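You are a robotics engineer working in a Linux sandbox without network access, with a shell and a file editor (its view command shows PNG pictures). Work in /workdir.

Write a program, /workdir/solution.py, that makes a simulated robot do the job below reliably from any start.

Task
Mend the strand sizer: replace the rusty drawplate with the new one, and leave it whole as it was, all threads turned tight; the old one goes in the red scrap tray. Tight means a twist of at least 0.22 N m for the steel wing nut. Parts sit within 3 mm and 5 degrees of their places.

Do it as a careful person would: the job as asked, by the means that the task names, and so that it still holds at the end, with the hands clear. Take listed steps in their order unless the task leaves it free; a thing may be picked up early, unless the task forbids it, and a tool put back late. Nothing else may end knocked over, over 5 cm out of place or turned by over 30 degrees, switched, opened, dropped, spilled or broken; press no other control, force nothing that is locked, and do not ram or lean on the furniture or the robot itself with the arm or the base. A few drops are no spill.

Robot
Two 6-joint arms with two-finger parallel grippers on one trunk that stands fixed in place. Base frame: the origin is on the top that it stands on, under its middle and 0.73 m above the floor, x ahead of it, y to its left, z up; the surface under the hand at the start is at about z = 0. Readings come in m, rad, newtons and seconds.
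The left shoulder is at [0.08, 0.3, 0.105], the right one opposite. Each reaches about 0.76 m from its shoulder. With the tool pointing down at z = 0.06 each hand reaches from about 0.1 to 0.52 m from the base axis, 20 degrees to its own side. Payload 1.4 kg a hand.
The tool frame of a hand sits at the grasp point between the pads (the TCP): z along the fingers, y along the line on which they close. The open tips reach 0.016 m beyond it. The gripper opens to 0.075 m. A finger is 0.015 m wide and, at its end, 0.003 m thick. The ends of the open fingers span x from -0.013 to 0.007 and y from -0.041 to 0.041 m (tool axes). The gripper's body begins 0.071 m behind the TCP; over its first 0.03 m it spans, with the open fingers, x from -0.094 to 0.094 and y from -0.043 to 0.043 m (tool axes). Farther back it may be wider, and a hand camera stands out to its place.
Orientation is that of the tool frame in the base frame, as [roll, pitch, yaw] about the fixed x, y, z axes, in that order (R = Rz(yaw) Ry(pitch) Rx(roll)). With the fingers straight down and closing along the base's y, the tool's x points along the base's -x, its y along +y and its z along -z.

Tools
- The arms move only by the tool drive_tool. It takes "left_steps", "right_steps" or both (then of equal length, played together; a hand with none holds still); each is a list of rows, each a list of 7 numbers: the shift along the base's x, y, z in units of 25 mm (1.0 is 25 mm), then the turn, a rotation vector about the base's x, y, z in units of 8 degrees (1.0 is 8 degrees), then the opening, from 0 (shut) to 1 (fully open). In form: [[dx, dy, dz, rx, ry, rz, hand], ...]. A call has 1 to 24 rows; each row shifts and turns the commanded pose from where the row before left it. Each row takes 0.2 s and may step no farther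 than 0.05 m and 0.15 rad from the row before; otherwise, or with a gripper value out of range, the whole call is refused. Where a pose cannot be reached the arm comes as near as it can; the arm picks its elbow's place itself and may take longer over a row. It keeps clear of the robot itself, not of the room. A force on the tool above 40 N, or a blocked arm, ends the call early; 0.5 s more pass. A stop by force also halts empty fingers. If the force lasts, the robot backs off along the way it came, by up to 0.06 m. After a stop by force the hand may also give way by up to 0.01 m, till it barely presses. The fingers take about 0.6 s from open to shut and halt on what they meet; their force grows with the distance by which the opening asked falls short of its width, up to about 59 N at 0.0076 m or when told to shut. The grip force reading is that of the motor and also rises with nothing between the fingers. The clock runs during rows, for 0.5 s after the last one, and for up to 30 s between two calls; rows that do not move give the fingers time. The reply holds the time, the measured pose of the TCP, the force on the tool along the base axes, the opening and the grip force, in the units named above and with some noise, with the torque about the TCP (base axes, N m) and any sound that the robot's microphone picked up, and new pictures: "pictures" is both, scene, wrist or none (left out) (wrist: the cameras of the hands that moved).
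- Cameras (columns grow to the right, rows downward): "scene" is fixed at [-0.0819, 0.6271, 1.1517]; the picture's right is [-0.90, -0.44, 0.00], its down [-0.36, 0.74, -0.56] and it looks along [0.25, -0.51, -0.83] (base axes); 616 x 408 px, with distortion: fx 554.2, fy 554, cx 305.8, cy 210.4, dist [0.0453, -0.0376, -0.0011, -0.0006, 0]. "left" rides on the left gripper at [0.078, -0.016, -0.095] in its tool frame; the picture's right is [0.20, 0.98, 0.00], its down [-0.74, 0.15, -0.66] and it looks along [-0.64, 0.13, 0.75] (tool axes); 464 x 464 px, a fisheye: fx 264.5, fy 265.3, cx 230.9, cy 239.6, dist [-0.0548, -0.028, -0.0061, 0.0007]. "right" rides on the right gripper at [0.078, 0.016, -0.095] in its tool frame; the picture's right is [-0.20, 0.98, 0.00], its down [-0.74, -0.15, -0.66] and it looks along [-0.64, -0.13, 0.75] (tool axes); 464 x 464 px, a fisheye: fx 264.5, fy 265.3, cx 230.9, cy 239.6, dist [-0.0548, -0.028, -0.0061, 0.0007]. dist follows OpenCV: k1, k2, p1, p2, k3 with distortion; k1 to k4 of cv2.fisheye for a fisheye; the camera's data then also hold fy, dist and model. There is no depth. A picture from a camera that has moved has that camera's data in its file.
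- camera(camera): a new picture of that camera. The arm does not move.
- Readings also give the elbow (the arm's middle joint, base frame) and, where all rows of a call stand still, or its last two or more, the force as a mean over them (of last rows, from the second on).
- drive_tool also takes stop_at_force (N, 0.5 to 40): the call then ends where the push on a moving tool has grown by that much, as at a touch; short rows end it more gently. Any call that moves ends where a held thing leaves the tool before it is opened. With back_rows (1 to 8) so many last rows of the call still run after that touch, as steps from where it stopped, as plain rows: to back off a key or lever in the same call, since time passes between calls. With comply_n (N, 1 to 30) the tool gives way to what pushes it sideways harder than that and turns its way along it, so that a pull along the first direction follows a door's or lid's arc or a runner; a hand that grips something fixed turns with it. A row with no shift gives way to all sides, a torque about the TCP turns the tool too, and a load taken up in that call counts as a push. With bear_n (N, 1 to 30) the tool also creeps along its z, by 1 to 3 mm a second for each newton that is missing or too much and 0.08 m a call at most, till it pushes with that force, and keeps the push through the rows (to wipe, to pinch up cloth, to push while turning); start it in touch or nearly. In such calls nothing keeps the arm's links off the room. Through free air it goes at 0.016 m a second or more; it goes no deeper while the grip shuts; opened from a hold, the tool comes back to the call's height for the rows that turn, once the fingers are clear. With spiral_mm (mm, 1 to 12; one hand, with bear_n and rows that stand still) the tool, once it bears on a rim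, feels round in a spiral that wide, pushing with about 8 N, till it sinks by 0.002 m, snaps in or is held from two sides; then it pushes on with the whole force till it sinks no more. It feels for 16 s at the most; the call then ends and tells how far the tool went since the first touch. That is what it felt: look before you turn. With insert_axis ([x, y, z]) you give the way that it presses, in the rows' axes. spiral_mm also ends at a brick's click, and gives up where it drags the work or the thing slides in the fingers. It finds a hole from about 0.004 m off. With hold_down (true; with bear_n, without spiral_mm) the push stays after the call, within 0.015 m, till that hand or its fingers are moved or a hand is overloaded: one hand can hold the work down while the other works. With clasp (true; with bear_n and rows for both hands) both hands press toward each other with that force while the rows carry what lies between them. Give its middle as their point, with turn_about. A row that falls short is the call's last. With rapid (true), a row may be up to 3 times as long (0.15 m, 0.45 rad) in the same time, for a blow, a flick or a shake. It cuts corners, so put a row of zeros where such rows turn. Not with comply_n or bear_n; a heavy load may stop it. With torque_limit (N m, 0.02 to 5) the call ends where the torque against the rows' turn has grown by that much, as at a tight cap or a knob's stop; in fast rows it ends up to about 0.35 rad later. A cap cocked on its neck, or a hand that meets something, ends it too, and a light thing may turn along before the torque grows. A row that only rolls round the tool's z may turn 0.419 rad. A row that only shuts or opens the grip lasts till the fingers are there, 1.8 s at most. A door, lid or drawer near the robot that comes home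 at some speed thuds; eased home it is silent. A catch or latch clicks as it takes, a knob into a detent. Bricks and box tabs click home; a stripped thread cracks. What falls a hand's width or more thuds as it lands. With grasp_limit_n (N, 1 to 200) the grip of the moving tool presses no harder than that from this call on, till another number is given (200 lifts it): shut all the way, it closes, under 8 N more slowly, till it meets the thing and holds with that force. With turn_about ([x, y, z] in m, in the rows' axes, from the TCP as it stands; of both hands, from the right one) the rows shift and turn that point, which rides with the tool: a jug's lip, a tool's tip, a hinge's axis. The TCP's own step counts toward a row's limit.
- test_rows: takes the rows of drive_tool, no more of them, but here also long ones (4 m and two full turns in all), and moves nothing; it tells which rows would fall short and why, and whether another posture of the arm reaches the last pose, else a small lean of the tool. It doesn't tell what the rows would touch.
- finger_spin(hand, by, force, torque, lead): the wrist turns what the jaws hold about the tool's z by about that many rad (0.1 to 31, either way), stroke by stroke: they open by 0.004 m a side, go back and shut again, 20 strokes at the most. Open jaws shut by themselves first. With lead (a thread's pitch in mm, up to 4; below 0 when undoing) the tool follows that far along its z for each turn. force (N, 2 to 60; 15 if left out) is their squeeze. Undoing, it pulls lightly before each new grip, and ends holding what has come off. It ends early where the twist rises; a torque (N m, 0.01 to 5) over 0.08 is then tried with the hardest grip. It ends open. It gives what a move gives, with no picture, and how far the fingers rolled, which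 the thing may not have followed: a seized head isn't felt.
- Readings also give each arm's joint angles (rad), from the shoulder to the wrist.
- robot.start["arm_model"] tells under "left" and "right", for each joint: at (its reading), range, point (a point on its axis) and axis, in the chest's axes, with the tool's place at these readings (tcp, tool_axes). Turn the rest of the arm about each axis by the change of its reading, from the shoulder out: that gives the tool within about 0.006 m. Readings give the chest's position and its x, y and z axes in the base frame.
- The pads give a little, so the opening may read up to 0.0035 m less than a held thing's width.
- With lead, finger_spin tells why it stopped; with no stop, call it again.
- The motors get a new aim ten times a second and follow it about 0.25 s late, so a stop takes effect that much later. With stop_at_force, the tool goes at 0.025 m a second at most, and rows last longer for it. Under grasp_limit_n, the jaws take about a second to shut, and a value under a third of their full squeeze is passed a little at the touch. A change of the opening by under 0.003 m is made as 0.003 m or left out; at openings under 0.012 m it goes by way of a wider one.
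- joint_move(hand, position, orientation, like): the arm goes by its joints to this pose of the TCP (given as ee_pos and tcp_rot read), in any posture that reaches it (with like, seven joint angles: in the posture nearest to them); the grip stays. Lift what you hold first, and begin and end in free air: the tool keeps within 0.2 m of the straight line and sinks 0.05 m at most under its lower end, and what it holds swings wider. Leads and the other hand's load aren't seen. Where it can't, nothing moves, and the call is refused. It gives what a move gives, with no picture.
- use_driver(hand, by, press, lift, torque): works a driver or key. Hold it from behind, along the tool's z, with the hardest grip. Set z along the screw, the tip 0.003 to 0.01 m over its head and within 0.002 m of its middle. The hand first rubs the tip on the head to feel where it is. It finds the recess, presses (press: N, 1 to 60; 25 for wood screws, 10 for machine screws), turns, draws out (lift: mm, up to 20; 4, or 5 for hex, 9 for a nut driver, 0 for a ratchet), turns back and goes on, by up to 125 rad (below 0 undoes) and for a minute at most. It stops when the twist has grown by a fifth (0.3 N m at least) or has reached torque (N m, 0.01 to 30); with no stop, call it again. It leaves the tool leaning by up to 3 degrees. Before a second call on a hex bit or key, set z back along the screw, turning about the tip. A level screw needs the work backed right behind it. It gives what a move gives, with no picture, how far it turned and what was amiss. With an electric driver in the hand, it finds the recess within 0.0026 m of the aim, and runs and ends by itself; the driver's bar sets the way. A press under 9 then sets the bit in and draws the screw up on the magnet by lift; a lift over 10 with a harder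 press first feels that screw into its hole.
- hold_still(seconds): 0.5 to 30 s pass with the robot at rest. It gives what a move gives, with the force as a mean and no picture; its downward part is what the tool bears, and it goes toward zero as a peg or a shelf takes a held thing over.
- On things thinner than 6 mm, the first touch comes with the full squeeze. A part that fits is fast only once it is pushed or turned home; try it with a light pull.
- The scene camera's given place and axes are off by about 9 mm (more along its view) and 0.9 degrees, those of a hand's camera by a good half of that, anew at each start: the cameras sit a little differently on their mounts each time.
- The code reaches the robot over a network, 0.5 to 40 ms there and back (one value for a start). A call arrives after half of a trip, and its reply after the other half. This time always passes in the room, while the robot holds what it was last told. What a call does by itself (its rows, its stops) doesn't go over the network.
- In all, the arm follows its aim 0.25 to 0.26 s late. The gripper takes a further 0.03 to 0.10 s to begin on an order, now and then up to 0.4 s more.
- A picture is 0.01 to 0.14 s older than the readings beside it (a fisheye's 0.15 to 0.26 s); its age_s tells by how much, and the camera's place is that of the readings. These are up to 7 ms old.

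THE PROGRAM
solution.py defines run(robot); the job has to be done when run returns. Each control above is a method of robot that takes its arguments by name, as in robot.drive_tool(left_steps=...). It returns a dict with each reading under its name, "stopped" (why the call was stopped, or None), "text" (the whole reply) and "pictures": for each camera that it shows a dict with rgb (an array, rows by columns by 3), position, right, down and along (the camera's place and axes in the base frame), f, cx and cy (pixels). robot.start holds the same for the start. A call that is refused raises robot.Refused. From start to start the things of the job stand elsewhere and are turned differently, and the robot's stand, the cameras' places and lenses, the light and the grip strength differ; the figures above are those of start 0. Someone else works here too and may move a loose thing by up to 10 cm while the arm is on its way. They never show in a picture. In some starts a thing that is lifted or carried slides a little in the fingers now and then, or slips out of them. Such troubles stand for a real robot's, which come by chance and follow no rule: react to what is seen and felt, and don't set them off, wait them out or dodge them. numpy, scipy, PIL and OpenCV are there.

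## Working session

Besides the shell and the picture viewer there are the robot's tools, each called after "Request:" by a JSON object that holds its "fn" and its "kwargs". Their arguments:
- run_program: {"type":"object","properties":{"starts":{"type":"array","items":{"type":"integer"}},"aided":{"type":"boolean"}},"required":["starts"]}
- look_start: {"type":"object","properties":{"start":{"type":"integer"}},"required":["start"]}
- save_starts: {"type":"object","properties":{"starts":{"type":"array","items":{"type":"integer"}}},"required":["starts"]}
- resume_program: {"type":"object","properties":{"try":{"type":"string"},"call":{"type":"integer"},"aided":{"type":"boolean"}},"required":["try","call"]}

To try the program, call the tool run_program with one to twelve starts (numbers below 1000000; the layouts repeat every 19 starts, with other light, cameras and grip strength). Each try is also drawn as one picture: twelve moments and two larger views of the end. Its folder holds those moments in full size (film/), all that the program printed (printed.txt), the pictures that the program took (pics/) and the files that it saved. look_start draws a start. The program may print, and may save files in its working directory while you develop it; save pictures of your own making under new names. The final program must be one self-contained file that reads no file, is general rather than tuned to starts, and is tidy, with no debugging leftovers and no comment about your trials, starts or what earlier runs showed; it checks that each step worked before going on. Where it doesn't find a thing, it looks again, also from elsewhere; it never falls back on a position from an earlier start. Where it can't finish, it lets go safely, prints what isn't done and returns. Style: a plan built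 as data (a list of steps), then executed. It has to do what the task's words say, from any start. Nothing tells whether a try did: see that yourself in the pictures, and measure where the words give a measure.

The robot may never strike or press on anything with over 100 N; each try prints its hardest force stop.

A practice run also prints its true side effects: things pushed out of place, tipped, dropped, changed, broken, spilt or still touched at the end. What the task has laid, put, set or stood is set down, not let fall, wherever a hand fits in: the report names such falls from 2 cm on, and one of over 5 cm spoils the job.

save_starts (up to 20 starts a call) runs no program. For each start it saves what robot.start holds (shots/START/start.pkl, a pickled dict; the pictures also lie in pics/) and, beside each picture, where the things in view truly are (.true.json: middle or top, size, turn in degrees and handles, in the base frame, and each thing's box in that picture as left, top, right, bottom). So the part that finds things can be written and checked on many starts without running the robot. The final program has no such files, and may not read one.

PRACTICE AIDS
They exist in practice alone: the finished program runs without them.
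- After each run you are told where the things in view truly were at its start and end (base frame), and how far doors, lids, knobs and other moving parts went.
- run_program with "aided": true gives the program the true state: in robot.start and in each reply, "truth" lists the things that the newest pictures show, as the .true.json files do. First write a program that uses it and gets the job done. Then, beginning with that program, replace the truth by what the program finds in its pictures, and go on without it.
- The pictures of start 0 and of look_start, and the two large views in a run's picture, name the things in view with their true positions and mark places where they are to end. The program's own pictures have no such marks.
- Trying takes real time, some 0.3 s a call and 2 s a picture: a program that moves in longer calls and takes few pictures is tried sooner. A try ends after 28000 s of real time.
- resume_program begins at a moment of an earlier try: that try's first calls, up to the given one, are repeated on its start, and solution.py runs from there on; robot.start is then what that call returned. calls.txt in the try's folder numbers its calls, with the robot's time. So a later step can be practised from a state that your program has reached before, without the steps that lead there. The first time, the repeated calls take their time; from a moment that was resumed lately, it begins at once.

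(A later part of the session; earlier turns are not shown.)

View /workdir/tmp/s.png

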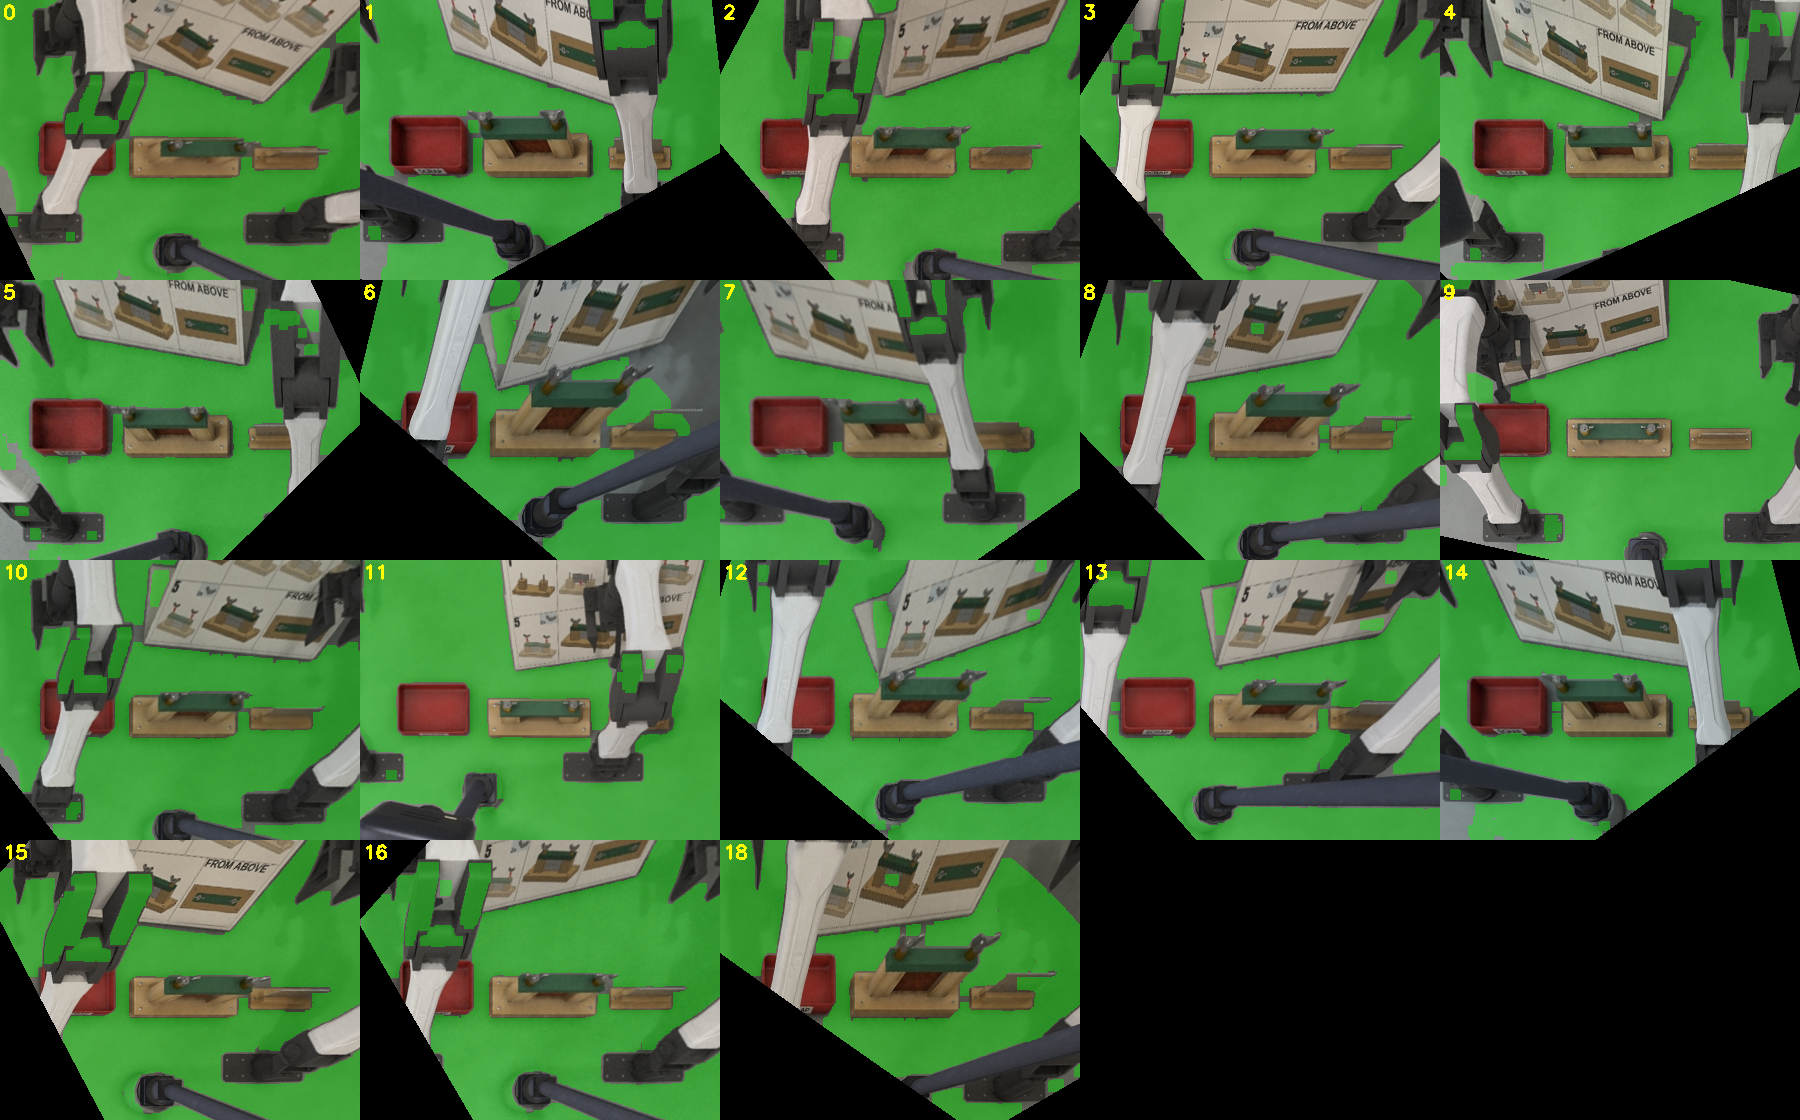

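```bash
cd /workdir && ls -la . src tmp runs && wc -l src/*.py *.py
```

```text
.:
total 92
drwxr-xr-x  9 agent agent 4096 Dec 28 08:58 .
drwxr-xr-x 22 root  root  4096 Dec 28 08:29 ..
drwxr-xr-x  2 agent agent 4096 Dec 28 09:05 __pycache__
-rw-r--r--  1 agent agent 2573 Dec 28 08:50 ba.py
-rw-r--r--  1 agent agent 3294 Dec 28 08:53 dev0.py
-rw-r--r--  1 agent agent 1037 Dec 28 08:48 dv.py
-rw-r--r--  1 agent agent 2717 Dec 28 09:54 exp.py
-rw-r--r--  1 agent agent 1093 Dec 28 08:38 kin.py
drwxr-xr-x  2 agent agent 4096 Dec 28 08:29 pics
drwxr-xr-x 18 agent agent 4096 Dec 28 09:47 runs
-rw-r--r--  1 agent agent 1247 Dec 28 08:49 shapes_dev.py
-rw-r--r--  1 agent agent  855 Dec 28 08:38 sheet.py
drwxr-xr-x 21 agent agent 4096 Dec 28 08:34 shots
-rw-r--r--  1 agent agent  536 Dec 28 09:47 solution.py
drwxr-xr-x  3 agent agent 4096 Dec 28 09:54 src
drwxr-xr-x  3 agent agent 4096 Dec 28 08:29 start0
-rw-r--r--  1 agent agent 1196 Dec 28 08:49 t1.py
-rw-r--r--  1 agent agent 1353 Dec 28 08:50 t2.py
-rw-r--r--  1 agent agent 1687 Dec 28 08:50 t3.py
-rw-r--r--  1 agent agent 2743 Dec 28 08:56 t4.py
drwxr-xr-x  2 agent agent 4096 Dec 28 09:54 tmp
-rw-r--r--  1 agent agent 2051 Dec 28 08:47 vis0.py

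runs:
total 72
drwxr-xr-x 18 agent agent 4096 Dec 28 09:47 .
drwxr-xr-x  9 agent agent 4096 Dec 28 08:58 ..
drwxr-xr-x  3 agent agent 4096 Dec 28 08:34 002_start1
drwxr-xr-x  4 agent agent 4096 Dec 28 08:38 003_start3
drwxr-xr-x  4 agent agent 4096 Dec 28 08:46 004_start12
drwxr-xr-x  4 agent agent 4096 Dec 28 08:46 004_start3
drwxr-xr-x  4 agent agent 4096 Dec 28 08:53 005_start13
drwxr-xr-x  4 agent agent 4096 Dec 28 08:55 006_start13
drwxr-xr-x  4 agent agent 4096 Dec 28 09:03 007_start3
drwxr-xr-x  4 agent agent 4096 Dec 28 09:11 008_start3
drwxr-xr-x  4 agent agent 4096 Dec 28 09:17 009_start3
drwxr-xr-x  3 agent agent 4096 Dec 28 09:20 010_start3
drwxr-xr-x  3 agent agent 4096 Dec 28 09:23 011_start3
drwxr-xr-x  3 agent agent 4096 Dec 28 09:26 012_start3
drwxr-xr-x  4 agent agent 4096 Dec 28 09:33 013_start3
drwxr-xr-x  3 agent agent 4096 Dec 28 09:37 014_start3
drwxr-xr-x  3 agent agent 4096 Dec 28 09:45 015_start3
drwxr-xr-x  4 agent agent 4096 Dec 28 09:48 016_start3

src:
total 60
drwxr-xr-x 3 agent agent  4096 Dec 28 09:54 .
drwxr-xr-x 9 agent agent  4096 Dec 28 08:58 ..
drwxr-xr-x 2 agent agent  4096 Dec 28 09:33 __pycache__
-rw-r--r-- 1 agent agent  1317 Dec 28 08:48 a_geom.py
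-rw-r--r-- 1 agent agent  3347 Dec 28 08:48 b_solids.py
-rw-r--r-- 1 agent agent 12092 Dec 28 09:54 c_view.py
-rw-r--r-- 1 agent agent  4805 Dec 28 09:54 d_things.py
-rw-r--r-- 1 agent agent 10552 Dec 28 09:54 e_arm.py
-rw-r--r-- 1 agent agent  5663 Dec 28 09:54 f_bench.py

tmp:
total 473376
drwxr-xr-x 2 agent agent      4096 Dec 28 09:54 .
drwxr-xr-x 9 agent agent      4096 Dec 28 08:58 ..
-rw-r--r-- 1 agent agent   3041145 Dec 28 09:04 a.png
-rw-r--r-- 1 agent agent       457 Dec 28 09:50 a.py
-rw-r--r-- 1 agent agent   1561856 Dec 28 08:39 b.png
-rw-r--r-- 1 agent agent 468999846 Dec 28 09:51 cal.pkl
-rw-r--r-- 1 agent agent      1559 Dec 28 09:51 cal2.py
-rw-r--r-- 1 agent agent       957 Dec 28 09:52 cal3.py
-rw-r--r-- 1 agent agent       486 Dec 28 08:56 fp.pkl
-rw-r--r-- 1 agent agent      1009 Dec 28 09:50 replay_cal.py
-rw-r--r-- 1 agent agent     12329 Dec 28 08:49 res.pkl
-rw-r--r-- 1 agent agent      9564 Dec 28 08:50 res2.pkl
-rw-r--r-- 1 agent agent   2270948 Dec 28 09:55 s.png
-rw-r--r-- 1 agent agent   1593204 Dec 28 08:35 s0.png
-rw-r--r-- 1 agent agent   2351808 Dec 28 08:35 sheet0.png
-rw-r--r-- 1 agent agent   2258074 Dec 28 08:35 sheet12.png
-rw-r--r-- 1 agent agent    377559 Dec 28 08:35 sheet18.png
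-rw-r--r-- 1 agent agent   2198026 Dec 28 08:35 sheet6.png
-rw-r--r-- 1 agent agent      1434 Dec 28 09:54 t1.py
   63 src/a_geom.py
   69 src/b_solids.py
  227 src/c_view.py
  105 src/d_things.py
  215 src/e_arm.py
  109 src/f_bench.py
   37 ba.py
   58 dev0.py
   16 dv.py
   50 exp.py
   24 kin.py
   17 shapes_dev.py
   16 sheet.py
   12 solution.py
   25 t1.py
   21 t2.py
   25 t3.py
   42 t4.py
   42 vis0.py
 1173 total
```

```bash
cd /workdir && cat src/a_geom.py src/b_solids.py src/c_view.py
```

```text
import cv2
import numpy as np
from scipy.spatial import ConvexHull
from scipy.spatial.transform import Rotation

MM = 0.001
DEG = np.pi / 180
EX, EY, EZ = np.eye(3)


# ---------------------------------------------------------------- rigid motions

def rot(vector):
    return Rotation.from_rotvec(np.array(vector, float)).as_matrix()


def rotvec(matrix):
    return Rotation.from_matrix(matrix[:3, :3]).as_rotvec()


def pose(at=(0, 0, 0), turn=None):
    out = np.eye(4)
    out[:3, 3] = at
    if turn is not None:
        out[:3, :3] = turn[:3, :3]
    return out


def inv(frame):
    return pose(-frame[:3, :3].T @ frame[:3, 3], frame[:3, :3].T)


def carry(frame, points):
    return np.asarray(points, float) @ frame[:3, :3].T + frame[:3, 3]


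def motion(six):
    """The rigid motion of a shift and a rotation vector."""
    return pose(six[:3], rot(six[3:]))


def six_of(frame):
    return np.r_[frame[:3, 3], rotvec(frame)]


def spin(angle):
    return pose(turn=rot(EZ * angle))


def shifted(frame, by):
    return pose(frame[:3, 3] + by, frame)


def unit(vector):
    return vector / (np.linalg.norm(vector, axis=-1, keepdims=True) + 1e-12)


def wrap(angle, period=2 * np.pi):
    return (angle + period / 2) % period - period / 2


def heading(vector):
    return np.arctan2(vector[1], vector[0])
from a_geom import *  # dev


# ---------------------------------------------------------------- solids

# Colours as (log red/green, log blue/green), which shadows hardly change.
TINT = {"grey": (0, 0), "steel": (0, 0), "black": (0, 0), "wood": (0.26, -0.45), "green": (-0.45, -0.30),
        "brass": (0.25, -1.20), "rust": (0.80, -0.55), "red": (1.05, -0.10)}
COLOURS = list(TINT)
TINTS = np.array(list(TINT.values()), float)


class Shape:
    """A rigid thing made of convex pieces, each given by its corners (mm) and its colour."""

    def __init__(self, *pieces):
        self.pieces = pieces
        planes, starts, ends, sides, owner = [], [], [], [], []
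        count = 0
        for index, (corners, _) in enumerate(pieces):
            hull = ConvexHull(np.asarray(corners, float) * MM)
            starts.append(sum(map(len, planes)))
            planes.append(np.unique(hull.equations.round(7), axis=0))
            for face, others in enumerate(hull.neighbors):
                for k, other in enumerate(others):
                    normals = hull.equations[[face, other], :3]
                    if other > face and normals[0] @ normals[1] < 0.99999:
                        ends.append(np.delete(hull.simplices[face], k) + count)
                        sides.append(normals)
                        owner.append(index)
            count += len(corners)
        self.corners = np.vstack([corners for corners, _ in pieces]) * MM
        self.planes, self.starts = np.vstack(planes), np.array(starts)
        self.ends, self.sides, self.owner = np.array(ends), np.array(sides), np.array(owner)
        self.sharp = (self.sides[:, 0] * self.sides[:, 1]).sum(1) < 0.6
        self.colour = np.array([COLOURS.index(colour) for _, colour in pieces])

    def cast(self, eye, rays):
        """How far each ray goes before it meets the shape, and the piece that it meets."""
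        slope = rays @ self.planes[:, :3].T
        reach = -(self.planes[:, :3] @ eye + self.planes[:, 3]) / np.where(abs(slope) < 1e-9, 1e-9, slope)
        enter = np.maximum.reduceat(np.where(slope < 0, reach, -np.inf), self.starts, axis=1)
        leave = np.minimum.reduceat(np.where(slope >= 0, reach, np.inf), self.starts, axis=1)
        depth = np.where((enter < leave) & (enter > 0), enter, np.inf)
        return depth.min(1), depth.argmin(1)

    def outline(self, eye, spacing):
        """Sample the edges that face the eye, `spacing` rad apart: edge numbers and shares along them."""
        a, b = self.corners[self.ends[:, 0]], self.corners[self.ends[:, 1]]
        facing = (self.sides * (eye - a)[:, None]).sum(2) > 0
        drawn = np.flatnonzero((facing[:, 0] != facing[:, 1]) | (self.sharp & facing[:, 0]))
        seen = np.linalg.norm(unit(a - eye) - unit(b - eye), axis=1)[drawn]
        counts = np.ceil(seen / spacing - 0.25).astype(int)
        edges = np.repeat(drawn, counts)
        order = np.arange(len(edges)) - np.repeat(np.cumsum(counts) - counts, counts)
        return edges, (order + 0.5) / np.repeat(counts, counts)


def box(xs, ys, zs):
    return [(x, y, z) for x in xs for y in ys for z in zs]


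def drum(radius, zs, y=0.0, sides=16):
    angles = np.arange(sides) * 2 * np.pi / sides
    return [(radius * np.cos(a), y + radius * np.sin(a), z) for z in zs for a in angles]


def both(size):
    return -size, size
from b_solids import *  # dev


# ---------------------------------------------------------------- pictures

CELL, SPAN = 2.5 * MM, 0.55
GRID = np.stack(np.meshgrid(*[np.arange(-SPAN, SPAN, CELL)] * 2, [0.0]), axis=-1)[:, :, 0]


class View:
    """One picture with its lens. `pose` and `doubt` tell where the camera was, `blinds` what is in its way."""

    def __init__(self, shot):
        self.fisheye = shot.get("model") == "fisheye"
        self.focal = np.array([shot["f"], shot.get("fy", shot["f"])])
        self.centre = np.array([shot["cx"], shot["cy"]])
        self.dist = np.array(shot.get("dist", np.zeros(5)), float)
        axes = np.column_stack([shot["right"], shot["down"], shot["along"]])
        self.read = pose(shot["position"], Rotation.from_matrix(axes).as_matrix())
        self.pose, self.doubt, self.blinds = self.read, spread(10 * MM, DEG), []
        self.rgb = np.asarray(shot["rgb"], np.float32)
        self.size = np.array(self.rgb.shape[1::-1])
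        lit = (cv2.blur(self.rgb.max(2), (5, 5)) > 14).astype(np.uint8)
        rim = cv2.convexHull(cv2.findNonZero(lit))
        self.field = cv2.erode(cv2.fillConvexPoly(np.zeros_like(lit), rim, 1), np.ones((11, 11), np.uint8),
                               borderValue=0)
        self.rgb *= 110 / np.median(self.rgb[self.field > 0])
        logs = np.log(cv2.GaussianBlur(self.rgb, (0, 0), 0.8) + 8)
        self.tint = np.dstack([logs[..., 0] - logs[..., 1], logs[..., 2] - logs[..., 1]])
        self.tint -= np.median(self.tint[self.field > 0], axis=0).clip(-0.15, 0.15)
        self.smooth = cv2.GaussianBlur(self.rgb, (0, 0), 0.6)

    def project(self, points):
        """Pixels of points that are given in the camera's frame."""
        k, flat, depth = self.dist, points[..., :2], points[..., 2:]
        if self.fisheye:
            radius = np.linalg.norm(flat, axis=-1, keepdims=True) + 1e-12
            angle = np.minimum(np.arctan2(radius, depth), 1.3)
            flat = flat / radius * angle * np.polyval([*k[3::-1], 1], angle ** 2)
        else:
            flat = flat / np.maximum(depth, 1e-3)
            square = np.minimum((flat ** 2).sum(-1, keepdims=True), 1)
            flat = (flat * (np.polyval([k[4], k[1], k[0], 1], square) + 2 * (flat @ k[[3, 2]])[..., None])
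                    + square * k[[3, 2]])
        return flat * self.focal + self.centre

    def rays(self, pixels):
        undo = cv2.fisheye.undistortPoints if self.fisheye else cv2.undistortPoints
        flat = undo(((pixels - self.centre) / self.focal).reshape(-1, 1, 2), np.eye(3), self.dist)
        return unit(np.column_stack([flat.reshape(-1, 2), np.ones(len(flat))]))

    @staticmethod
    def sample(image, pixels):
        grid = pixels.reshape(-1, pixels.shape[-2], 2).astype(np.float32)
        values = cv2.remap(image, grid, None, cv2.INTER_LINEAR, borderMode=cv2.BORDER_REPLICATE)
        return values.reshape(pixels.shape[:-1] + image.shape[2:])

    def shows(self, pixels):
        return (self.sample(self.field, pixels) > 0) & (abs(pixels / self.size - 0.5) < 0.495).all(-1)

    def coloured(self, colour):
        """Which pixels have one of the bright colours."""
        tint = np.array(TINT[colour])
        share = self.tint @ tint / (tint @ tint)
        aside = abs(self.tint @ (tint[::-1] * [1, -1])) / (tint @ tint)
        return ((share > 0.5) & (aside < 0.3 * share + 0.05)).astype(np.uint8)

    def overhead(self, image, height=0.0):
        """An image of this view, laid on a level plane and seen from above, on the cells of GRID."""
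        seen = carry(inv(self.pose), GRID + EZ * height)
        pixels = self.project(seen)
        return self.sample(image, pixels) * (self.shows(pixels) & (seen[..., 2] > 0.5 * np.linalg.norm(seen, axis=-1)))


def cast(things, rays):
    """Depth and colour of what rays from the camera meet; things are (shape, pose in the camera's frame)."""
    depth, colour = np.full(len(rays), np.inf), np.zeros(len(rays), int)
    for shape, place in things:
        reach, piece = shape.cast(inv(place)[:3, 3], rays @ place[:3, :3])
        colour = np.where(reach < depth, shape.colour[piece], colour)
        depth = np.minimum(depth, reach)
    return depth, colour


class Outline:
    """Points on the edges of a shape that the camera should see, and the colours on their two sides."""

    def __init__(self, view, shape, place, others=(), spacing=4.0, margin=3.0):
        edges, share = shape.outline(inv(place)[:3, 3], spacing / view.focal[0])
        a, b = shape.corners[shape.ends[edges, 0]], shape.corners[shape.ends[edges, 1]]
        points = a + share[:, None] * (b - a)
        seen = carry(place, points)
        pixels = view.project(seen)
        along = unit(view.project(carry(place, points + 0.2 * MM * unit(b - a))) - pixels)
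        across = along[:, ::-1] * [-1, 1]
        keep = view.shows(pixels) & (seen[:, 2] > 0.01) if len(edges) else np.zeros(0, bool)
        colours = np.zeros((2, len(edges)), int)
        if keep.any():
            things, distance = [(shape, place), *others], np.linalg.norm(seen, axis=1)
            keep &= cast(things, unit(seen))[0] > distance - 0.5 * MM
            for side, sign in enumerate((-1, 1)):
                colours[side] = cast(things, view.rays(pixels + sign * 1.2 * across))[1]
                if others:
                    keep &= cast(others, view.rays(pixels + sign * margin * across))[0] > distance - 6 * MM
        self.view, self.edges, self.share = view, edges[keep], share[keep]
        self.points, self.across, self.colours = points[keep], across[keep], colours[:, keep]
        self.step = TINTS[self.colours[1]] - TINTS[self.colours[0]]
        black = self.colours == COLOURS.index("black")
        self.rise = black[0] * 1.0 - black[1]
        self.border = self.colours[0] != self.colours[1]

    def pixels(self, place):
        return self.view.project(carry(place, self.points))

    def profile(self, image, pixels, offsets):
        along = self.across[:, ::-1] * [-1, 1]
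        line = pixels[:, None] + offsets[:, None] * self.across[:, None]
        return sum(self.view.sample(image, line + t * along[:, None]) for t in (-1.3, 0, 1.3)) / 3

    def evidence(self, pixels, reach):
        """For offsets across each edge point: how much the picture there looks like that edge (0 to 1)."""
        offsets = np.arange(-reach - 2, reach + 2.1, 0.5)
        rgb, tint = (self.profile(image, pixels, offsets) for image in (self.view.smooth, self.view.tint))
        slope = rgb[:, 6:-2] - rgb[:, 2:-6]
        level = (rgb[:, 8:] + rgb[:, :-8]).mean(2) / 2
        contrast = np.linalg.norm(slope, axis=2) / (level + 30)
        score = contrast / (contrast + 0.25)
        size = np.linalg.norm(self.step, axis=1)
        agree = ((tint[:, 8:] - tint[:, :-8]) * self.step[:, None]).sum(2) / (size[:, None] ** 2 + 1e-6)
        score = np.where(size[:, None] > 0.2, (0.4 + 0.6 * score) * (agree * 1.6).clip(0, 1), 0.8 * score)
        score *= (self.rise[:, None] * slope.sum(2) >= 0) | (size[:, None] > 0.2)
        return offsets[4:-4], score, contrast

    def find(self, pixels, reach):
        """Offset (px) of the picture's edge from each point, and the trust in it."""
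        offsets, score, contrast = self.evidence(pixels, reach + 0.5)
        peak = (contrast[:, 1:-1] >= contrast[:, :-2]) & (contrast[:, 1:-1] > contrast[:, 2:])
        merit = peak * score[:, 1:-1] * np.exp(-0.5 * (offsets[1:-1] / (0.8 * reach)) ** 2)
        rows, best = np.arange(len(pixels)), merit.argmax(1) + 1
        before, at, after = (contrast[rows, best + k] for k in (-1, 0, 1))
        fine = (0.25 * (before - after) / np.minimum(before - 2 * at + after, -1e-6)).clip(-0.25, 0.25)
        trust = np.where(merit.max(1) > 0, ((score[rows, best] - 0.12) / 0.4).clip(0, 1), 0)
        return offsets[best] + fine, trust

    def slopes(self, place):
        """How each point's offset changes with a small motion of the shape in its own frame."""
        here = self.pixels(place)
        return np.column_stack([((self.pixels(place @ motion(d)) - here) * self.across).sum(1)
                                for d in np.eye(6) * 1e-5]) / 1e-5


class Fit:
    """Moves a shape till its edges lie on the picture's. `doubt` is the covariance of its pose (own frame)."""

    def __init__(self, view, shape, place, doubt, others=(), reaches=(8, 5, 3, 2, 1.5), spacing=4.0):
        start, stiff = place, np.linalg.inv(doubt)
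        self.place, self.info, self.match, self.count = place, np.zeros((6, 6)), 0.0, 0
        for reach in reaches:
            self.outline = line = Outline(view, shape, place, others, spacing, margin=min(reach, 4) + 1)
            if len(line.points) < 8:
                return
            found, trust = line.find(line.pixels(place), reach)
            slopes, astray = line.slopes(place), six_of(inv(start) @ place)
            step = np.zeros(6)
            for scale in np.maximum(reach * np.array([0.7, 0.5, 0.35, 0.25, 0.25]), 0.45):
                weight = trust / (1 + ((found - slopes @ step) / scale) ** 2) ** 2 / max(1.5, reach) ** 2
                info = slopes.T @ (weight[:, None] * slopes)
                step = np.linalg.solve(info + stiff, slopes.T @ (weight * found) - stiff @ astray)
            place = place @ motion(step)
        self.miss, self.trust = found - slopes @ step, trust
        self.good = (abs(self.miss) < 0.9) & (trust > 0.2)
        self.place, self.info, self.count = place, info, int(self.good.sum())
        self.match = self.good[line.border].mean() if line.border.any() else 0.0


def spread(shift, turn):
    return np.diag(np.r_[np.broadcast_to(shift, 3), np.broadcast_to(turn, 3)] ** 2)


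def adjoint(frame):
    """Maps a small motion given in `frame` to the same motion given in its parent."""
    turn, out = frame[:3, :3], np.zeros((6, 6))
    out[:3, :3] = out[3:, 3:] = turn
    out[:3, 3:] = np.cross(frame[:3, 3], turn.T).T
    return out


def moved_doubt(frame, doubt):
    return adjoint(frame) @ doubt @ adjoint(frame).T


def likeness(line, places, width):
    """How well an outline lies on the picture at each of many poses, judged `width` px to its two sides."""
    view = line.view
    pixels = view.project(np.einsum("nij,mj->nmi", places[:, :3, :3], line.points) + places[:, None, :3, 3])
    out, back = pixels + width * line.across, pixels - width * line.across
    size = (line.step ** 2).sum(1)
    tinted = size > 0.04
    score = np.zeros(pixels.shape[:2])
    if tinted.any():
        change = view.sample(view.tint, out[:, tinted]) - view.sample(view.tint, back[:, tinted])
        score[:, tinted] = (1.4 * (change * line.step[tinted]).sum(2) / size[tinted]).clip(0, 1)
    if not tinted.all():
        a, b = (view.sample(view.smooth, side[:, ~tinted]).mean(2) for side in (out, back))
        change = (a - b) / ((a + b) / 2 + 30)
        change = np.where(line.rise[~tinted] != 0, change * line.rise[~tinted], 0.6 * abs(change)).clip(0)
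        score[:, ~tinted] = change / (change + 0.15)
    return score.mean(1)


def search(view, shape, place, doubt, others=(), widths=(9, 6, 4, 3, 2), tries=900, spacing=7.0):
    """A rough pose from a wide doubt: random poses are drawn ever closer round the best of the last draw."""
    chance = np.random.default_rng(0)
    start, stiff, mean, scatter = place, np.linalg.inv(doubt), np.zeros(6), doubt
    for width in widths:
        line = Outline(view, shape, place, others, spacing)
        if len(line.points) < 8:
            break
        for _ in range(2):
            sixes = mean + chance.standard_normal((tries, 6)) @ np.linalg.cholesky(scatter).T
            moves = np.tile(np.eye(4), (tries, 1, 1))
            moves[:, :3, 3], moves[:, :3, :3] = sixes[:, :3], rot(sixes[:, 3:])
            score = likeness(line, start @ moves, width) - 0.002 * ((sixes @ stiff) * sixes).sum(1)
            best = sixes[np.argsort(-score)[:tries // 25]]
            mean, scatter = best[:tries // 75].mean(0), 1.3 * np.cov(best.T) + 1e-4 * doubt
        place = start @ motion(mean)
    return place
```

```bash
cd /workdir && cat src/d_things.py src/e_arm.py
```

```text
from c_view import *  # dev


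# ---------------------------------------------------------------- the things of the job (mm)
# The sizer's frame serves as the room's: its origin is on the bench under the sizer's middle, y runs along the
# clamp bar to the left, z up. A loose part's origin is the middle of its underside.

STUD_Y, STUD_TOP, POST_TOP, THREAD_TOP, PITCH = 74 * MM, 125 * MM, 80 * MM, 117.5 * MM, 1.25 * MM
TIP = 15.5 * MM


def chamfered(x, y, z, cut):
    return box(both(x), both(y - cut), (z,)) + box(both(x - cut), both(y), (z,))


def placed(pieces, place):
    return [(carry(place, np.array(corners) * MM) / MM, colour) for corners, colour in pieces]


FRAME = [(box(both(44.8), both(124.9), (1.5, 22.2)), "wood")]
FRAME += [(box(both(16.8), (47 * s, 91.7 * s), (22.2, 80)), "wood") for s in (-1, 1)]
STUDS = [(drum(4, (80, 122), 74 * s, 12) + drum(2.7, (125,), 74 * s, 12), "steel") for s in (-1, 1)]
BAR = [(box(both(16.9), both(91.8), (0, 15.5)), "green")]
COLLAR = [(drum(10.7, (0, 14)), "brass")]
WING = [(8, 1), (14, 2.5), (24.2, 15), (24.2, 20), (21.5, 22.7), (14, 22), (8, 12)]
NUT = [(drum(9.5, (0, 12)), "steel")]
NUT += [([(r * s, y, z) for r, z in WING for y in both(1.7)], "steel") for s in (-1, 1)]
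OLD_PLATE, NEW_PLATE = ([(box(both(1.5), both(55), (0, 55)), colour)] for colour in ("rust", "steel"))
RACK = [(box(both(24.9), both(75), (0, 5)), "wood")]
RACK += [(box((2 * s, 13.8 * s), both(57.7), (5, 20.5)), "wood") for s in (-1, 1)]
TRAY = [(chamfered(57.7, 83, 1, 7) + chamfered(60.1, 84.6, 28, 7), "red")]
ROBOT = [(drum(45, (0, 70)), "black"), (drum(26, (70, 600)), "black")]
ROBOT += [(box((15, 105), (255 * s, 345 * s), (0, 240)), "black") for s in (-1, 1)]
ROBOT += [(box((22, 98), (198 * s, 402 * s), (0, 5)), "black") for s in (-1, 1)]

# A finger's cross-sections in the tool's frame: z, x from, x to, y from, y to.
FINGER = np.array([(15.4, -6.7, 5.1, 0, 2.9), (-10.7, -29.2, 5.1, 0.6, 7.35), (-54.4, -61.6, 5.5, 3.6, 25.1)])
PALM = Shape((box((-90, 15), both(75), (-130, -50)), "black"))


def finger_cuts(gap, side, sections=FINGER):
    return [box((a, b), side * (gap / MM / 2 + np.array([c, d])), (z,)) for z, a, b, c, d in sections]


def fingers(gap):
    cuts = [finger_cuts(gap, side) for side in (-1, 1)]
    return Shape(*[(finger[k] + finger[k + 1], "black") for finger in cuts for k in (0, 1)])


def hand_points(gap):
    """Points all over the hand's lower parts, in the tool's frame: fingers, body and camera."""
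    sections = np.vstack([np.linspace(FINGER[0], FINGER[1], 3), np.linspace(FINGER[1], FINGER[2], 4)[1:]])
    points = [point for side in (-1, 1) for cut in finger_cuts(gap, side, sections) for point in cut]
    points += box(np.linspace(-94, 7, 6), np.linspace(-50, 50, 6), (-66, -100))
    points += box((35, 62, 92), (-30, 0, 30), (-82,))
    return np.array(points) * MM


class Thing:
    """Something on the bench: its shape, and its pose if that is known."""

    def __init__(self, name, pieces, place=None):
        self.name, self.pieces, self.shape, self.place = name, pieces, Shape(*pieces), place
        self.colour = pieces[0][1]
        self.low, self.high = (np.array([edge(corners, axis=0) for corners, _ in pieces]) * MM for edge in (np.min, np.max))
        self.size = self.high.max(0) - self.low.min(0)

    def distance(self, points):
        """How far points are from the boxes round the thing's pieces."""
        inside = carry(inv(self.place), points)[..., None, :]
        return np.linalg.norm(inside - inside.clip(self.low, self.high), axis=-1).min(-1)


class Part(Thing):
    """A part that the fingers take across its `width`, with the grasp point `hold` above its underside.

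    It belongs at `home`, and is free of the sizer once its underside is above `entry`.
    """

    def __init__(self, name, pieces, home, entry, width, hold, grip_yaws, turns):
        super().__init__(name, pieces, home)
        self.home, self.entry, self.width, self.hold = home, entry, width, hold
        self.grip_yaws, self.turns = np.array(grip_yaws) * DEG, np.array(turns) * DEG
        self.mounted = True
        corners = self.shape.corners
        self.points = np.vstack([np.linspace(corners, corners * (1, -1, 1), 9 if self.size[1] > 0.05 else 1)]).reshape(-1, 3)


ALL_ROUND = range(0, 360, 30)


def nut(name, y):
    return Part(name, NUT, pose((0, y, 110 * MM)), STUD_TOP, 19 * MM, 19.5 * MM, (0, 180), ALL_ROUND)


def collar(name, y):
    return Part(name, COLLAR, pose((0, y, 96 * MM)), STUD_TOP, 21.4 * MM, 18.5 * MM, ALL_ROUND, ALL_ROUND)


def plate(name, pieces):
    return Part(name, pieces, pose((0, 0, 24.3 * MM)), POST_TOP, 3 * MM, 50 * MM, (90, -90), (0, 180))


def bar(name):
    return Part(name, BAR, pose((0, 0, POST_TOP)), STUD_TOP, 34 * MM, 18.5 * MM, (90, -90), (0, 180))
from d_things import *  # dev


# ---------------------------------------------------------------- the arms

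class Trouble(Exception):
    """A step did not come out as it should."""


class Chain:
    """The joints of one arm, as the robot describes them."""

    USED = [0, 1, 3, 4, 5, 6]

    def __init__(self, model, chest):
        self.zero, self.range = (np.array(model[key])[self.USED] for key in ("at", "range"))
        self.points = carry(chest, np.array(model["point"])[self.USED])
        self.axes = unit(np.array(model["axis"])[self.USED] @ chest[:3, :3].T)
        self.tool = chest @ pose(model["tcp"], Rotation.from_matrix(np.transpose(model["tool_axes"])).as_matrix())

    def forward(self, angles):
        """The tool's pose, and how it moves with each joint."""
        frame, axes, points = np.eye(4), [], []
        for turn, axis, point in zip(rot(self.axes * (angles - self.zero)[:, None]), self.axes, self.points):
            axes.append(frame[:3, :3] @ axis)
            points.append(carry(frame, point))
            frame = frame @ pose(point - turn @ point, turn)
        frame = frame @ self.tool
        return frame, np.hstack([np.cross(axes, frame[:3, 3] - points), axes]).T

    def inverse(self, goal, angles):
        for _ in range(40):
            frame, rates = self.forward(angles)
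            miss = np.r_[goal[:3, 3] - frame[:3, 3], rotvec(goal[:3, :3] @ frame[:3, :3].T)]
            if abs(miss).max() < 2e-5:
                return angles
            step = np.linalg.solve(rates.T @ rates + 1e-6 * np.eye(6), rates.T @ miss)
            angles = angles + step * min(1, 0.4 / abs(step).max())
        return None

    def leeway(self, angles):
        return -1.0 if angles is None else min((angles - self.range[:, 0]).min(), (self.range[:, 1] - angles).min())


class Arm:
    """One arm. It learns from its pictures how its true pose in the sizer's frame differs from its readings."""

    STAND, OFFSET, SAG, MOUNT, PLAY = slice(0, 6), slice(6, 12), slice(12, 15), slice(15, 21), slice(21, 27)
    PLAY_SIZE = np.array([0.15, 0.12, 0.2, 0.3, 0.3, 0.3]) * DEG

    def __init__(self, robot, side, sizer, sizer_doubt):
        start = robot.start
        self.robot, self.side, self.stand = robot, side, inv(sizer)
        self.chain = Chain(start["arm_model"][side], pose(start["chest position"], np.transpose(start["chest axes"])))
        self.state = np.zeros(27)
        self.state[self.SAG] = 0.0, 0.09, 0.0
        self.doubt = np.diag(np.r_[np.zeros(6), np.full(6, 2 * DEG), np.full(3, 0.05), np.full(3, 4.5 * MM),
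                                   np.full(3, 0.35 * DEG), self.PLAY_SIZE] ** 2)
        self.doubt[self.STAND, self.STAND] = sizer_doubt
        self.angles = np.array(start[side + "_joint angles"])[Chain.USED]
        self.take(start)
        self.aim, self.grip = self.reading, 1.0
        self.load, self.held = None, None
        self.mount = inv(self.reading) @ View(start["pictures"][side]).read

    # ---- where the hand is

    def take(self, reply):
        """Note the readings of a reply."""
        side = self.side
        self.reply = reply
        self.reading = pose(reply[side + "_ee_pos"], Rotation.from_euler("xyz", reply[side + "_tcp_rot"]).as_matrix())
        self.gap = reply[side + "_finger_gap"]
        self.force = self.stand[:3, :3] @ reply[side + "_wrist_force"]
        self.torque = self.stand[:3, :3] @ reply[side + "_ft_torque"]
        rough = np.array(reply[side + "_joint angles"])[Chain.USED]
        exact = self.chain.inverse(self.reading, rough)
        angles = rough if exact is None else exact
        kept = np.ones(27)
        kept[self.PLAY] = np.exp(-abs(angles - self.angles) / 0.25 - 0.02)
        self.state, self.doubt = kept * self.state, np.outer(kept, kept) * self.doubt
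        self.doubt[self.PLAY, self.PLAY] += np.diag((1 - kept[self.PLAY] ** 2) * self.PLAY_SIZE ** 2)
        self.angles = angles

    def bend(self, state, angles):
        """How far the joints truly are from their readings."""
        levers = -self.chain.forward(angles)[1][2, 1:4]
        return state[self.OFFSET] + state[self.PLAY] + np.r_[0, state[self.SAG] * (levers - 0.15), 0, 0]

    def tool_at(self, state, angles):
        return motion(state[self.STAND]) @ self.stand @ self.chain.forward(angles + self.bend(state, angles))[0]

    def camera_at(self, state):
        return self.tool_at(state, self.angles) @ motion(state[self.MOUNT]) @ self.mount

    def hand_at(self, state):
        """The tool's pose in the camera's frame."""
        return inv(motion(state[self.MOUNT]) @ self.mount)

    tool = property(lambda self: self.tool_at(self.state, self.angles))
    camera = property(lambda self: self.camera_at(self.state))
    hand = property(lambda self: self.hand_at(self.state))
    shoulder = property(lambda self: carry(motion(self.state[self.STAND]) @ self.stand, self.chain.points[0]))

    def rates(self, predict, state):
        back = inv(predict(state))
        return np.column_stack([six_of(back @ predict(state + d)) for d in np.eye(27) * 1e-5]) / 1e-5

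    def expect(self, predict):
        """A pose that follows from the state, and its doubt."""
        rates = self.rates(predict, self.state)
        return predict(self.state), rates @ self.doubt @ rates.T + spread(0.1 * MM, 0.03 * DEG)

    def learn(self, predict, fit):
        """Correct the state by a pose that was measured in a picture."""
        noise = np.linalg.inv(fit.info + np.linalg.inv(spread(0.1, 1.0))) + spread(0.1 * MM, 0.03 * DEG)
        state = self.state
        for _ in range(3):
            rates = self.rates(predict, state)
            gain = self.doubt @ rates.T @ np.linalg.inv(rates @ self.doubt @ rates.T + noise)
            state = self.state + gain @ (six_of(inv(predict(state)) @ fit.place) + rates @ (state - self.state))
        doubt = self.doubt - gain @ rates @ self.doubt
        self.state, self.doubt = state, (doubt + doubt.T) / 2

    # ---- moving

    def azimuth(self, point):
        return heading(np.asarray(point) - self.shoulder)

    def solve(self, goal):
        """The joint readings at which the tool truly has this pose, or None."""
        azimuth = self.azimuth(goal[:3, 3]) - heading(self.stand[:3, 0])
        roll = wrap(heading(-goal[:3, 0]) - self.azimuth(goal[:3, 3]))
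        seed = np.array([azimuth * np.sign(self.chain.axes[0, 2]), 0.1, 1.7, 1.2, np.pi / 2,
                         roll * np.sign(self.chain.axes[5, 2])])
        true = self.chain.inverse(inv(motion(self.state[self.STAND]) @ self.stand) @ goal, seed)
        return None if true is None else true - self.bend(self.state, true - self.bend(self.state, true))

    def reaches(self, goal):
        return self.chain.leeway(self.solve(goal)) >= 0.04

    def eased(self, goal):
        """A pose, leaning outward no more than it takes to reach it, and the joint readings for it."""
        lean, outward = 0.0, self.azimuth(goal[:3, 3])
        while lean < 40 * DEG:
            leaning = pose(goal[:3, 3], tilt(lean, outward) @ goal[:3, :3])
            angles = self.solve(leaning)
            lack = 0.02 - self.chain.leeway(angles)
            if lack <= 0:
                return leaning, angles
            lean += min(0.45 * lack + 0.1 * DEG, 6 * DEG)
        raise Trouble(f"the {self.side} arm does not reach a pose")

    def aim_for(self, goal):
        return self.chain.forward(self.eased(goal)[1])[0]

    def drive(self, aims, grips=None, picture=False, **options):
        """Play commanded poses, one a row. Tells why the call stopped, or None."""
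        grips = grips or [self.grip] * len(aims)
        for first in range(0, len(aims), 24):
            rows, at = [], self.aim
            for aim, grip in zip(aims[first:first + 24], grips[first:]):
                step = np.r_[aim[:3, 3] - at[:3, 3], rotvec(aim @ inv(at))].round(4)  # the robot takes no finer steps
                at = pose(at[:3, 3] + step[:3], rot(step[3:]) @ at[:3, :3])
                rows.append([*(step[:3] / 0.025), *(step[3:] / (8 * DEG)), float(grip)])
            shots = {"pictures": "wrist"} if picture and first + 24 >= len(aims) else {}
            self.take(self.robot.drive_tool(**{self.side + "_steps": rows}, **shots, **options))
            self.grip = rows[-1][6]
            cut = self.reply["stopped"] or "out of reach" in self.reply["text"]
            self.aim = self.reading if cut else at
            if cut:
                return self.reply["stopped"] or "out of reach"
        return None

    @staticmethod
    def line(start, end, stride):
        """Commanded poses on the straight way between two. A mere roll may go in longer rows."""
        shift, turn = end[:3, 3] - start[:3, 3], rotvec(end @ inv(start))
        way, angle = np.linalg.norm(shift), np.linalg.norm(turn)
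        off_axis = np.linalg.norm(np.cross(turn, start[:3, 2]))
        count = min(max(way / stride, angle / 0.145), max(way / (1.3 * MM), angle / 0.41, off_axis / (2 * DEG)))
        count = max(1, int(np.ceil(count)))
        return [pose(start[:3, 3] + shift * t, rot(turn * t) @ start[:3, :3]) for t in np.arange(1, count + 1) / count]

    def way(self, start, goals, stride=0.035):
        aims = [start]
        for goal in goals:
            aims += self.line(aims[-1], self.aim_for(goal), stride)
        return aims[1:]

    def move(self, *goals, stride=0.035, **options):
        return self.drive(self.way(self.aim, goals, stride), **options)

    def creep(self, goal, stride=0.01, **options):
        """A short move that allows for how far the soft joints now trail their command."""
        lag = (self.aim[:3, 3] - self.reading[:3, 3]).clip(-3 * MM, 3 * MM)
        twist = rotvec(self.aim @ inv(self.reading)).clip(-DEG, DEG)
        aim = self.aim_for(goal)
        return self.drive(self.line(self.aim, pose(aim[:3, 3] + lag, rot(twist) @ aim[:3, :3]), stride), **options)

    def open(self, *gaps):
        return self.drive([self.aim] * len(gaps), [np.clip(gap / 0.075, 0, 1) for gap in gaps])

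    def picture(self):
        return View(self.robot.camera(camera=self.side)["pictures"][self.side])


def tilt(lean, toward):
    """The turn that makes downward fingers lean toward a heading."""
    return rot(lean * np.array([np.sin(toward), -np.cos(toward), 0]))


def downward(at, yaw, lean=0.0, toward=0.0):
    """A tool pose with the fingers down and the camera looking along `yaw`; the fingers may lean."""
    return pose(at, tilt(lean, toward) @ rot(EZ * yaw) @ np.diag([-1.0, 1, -1]))
```

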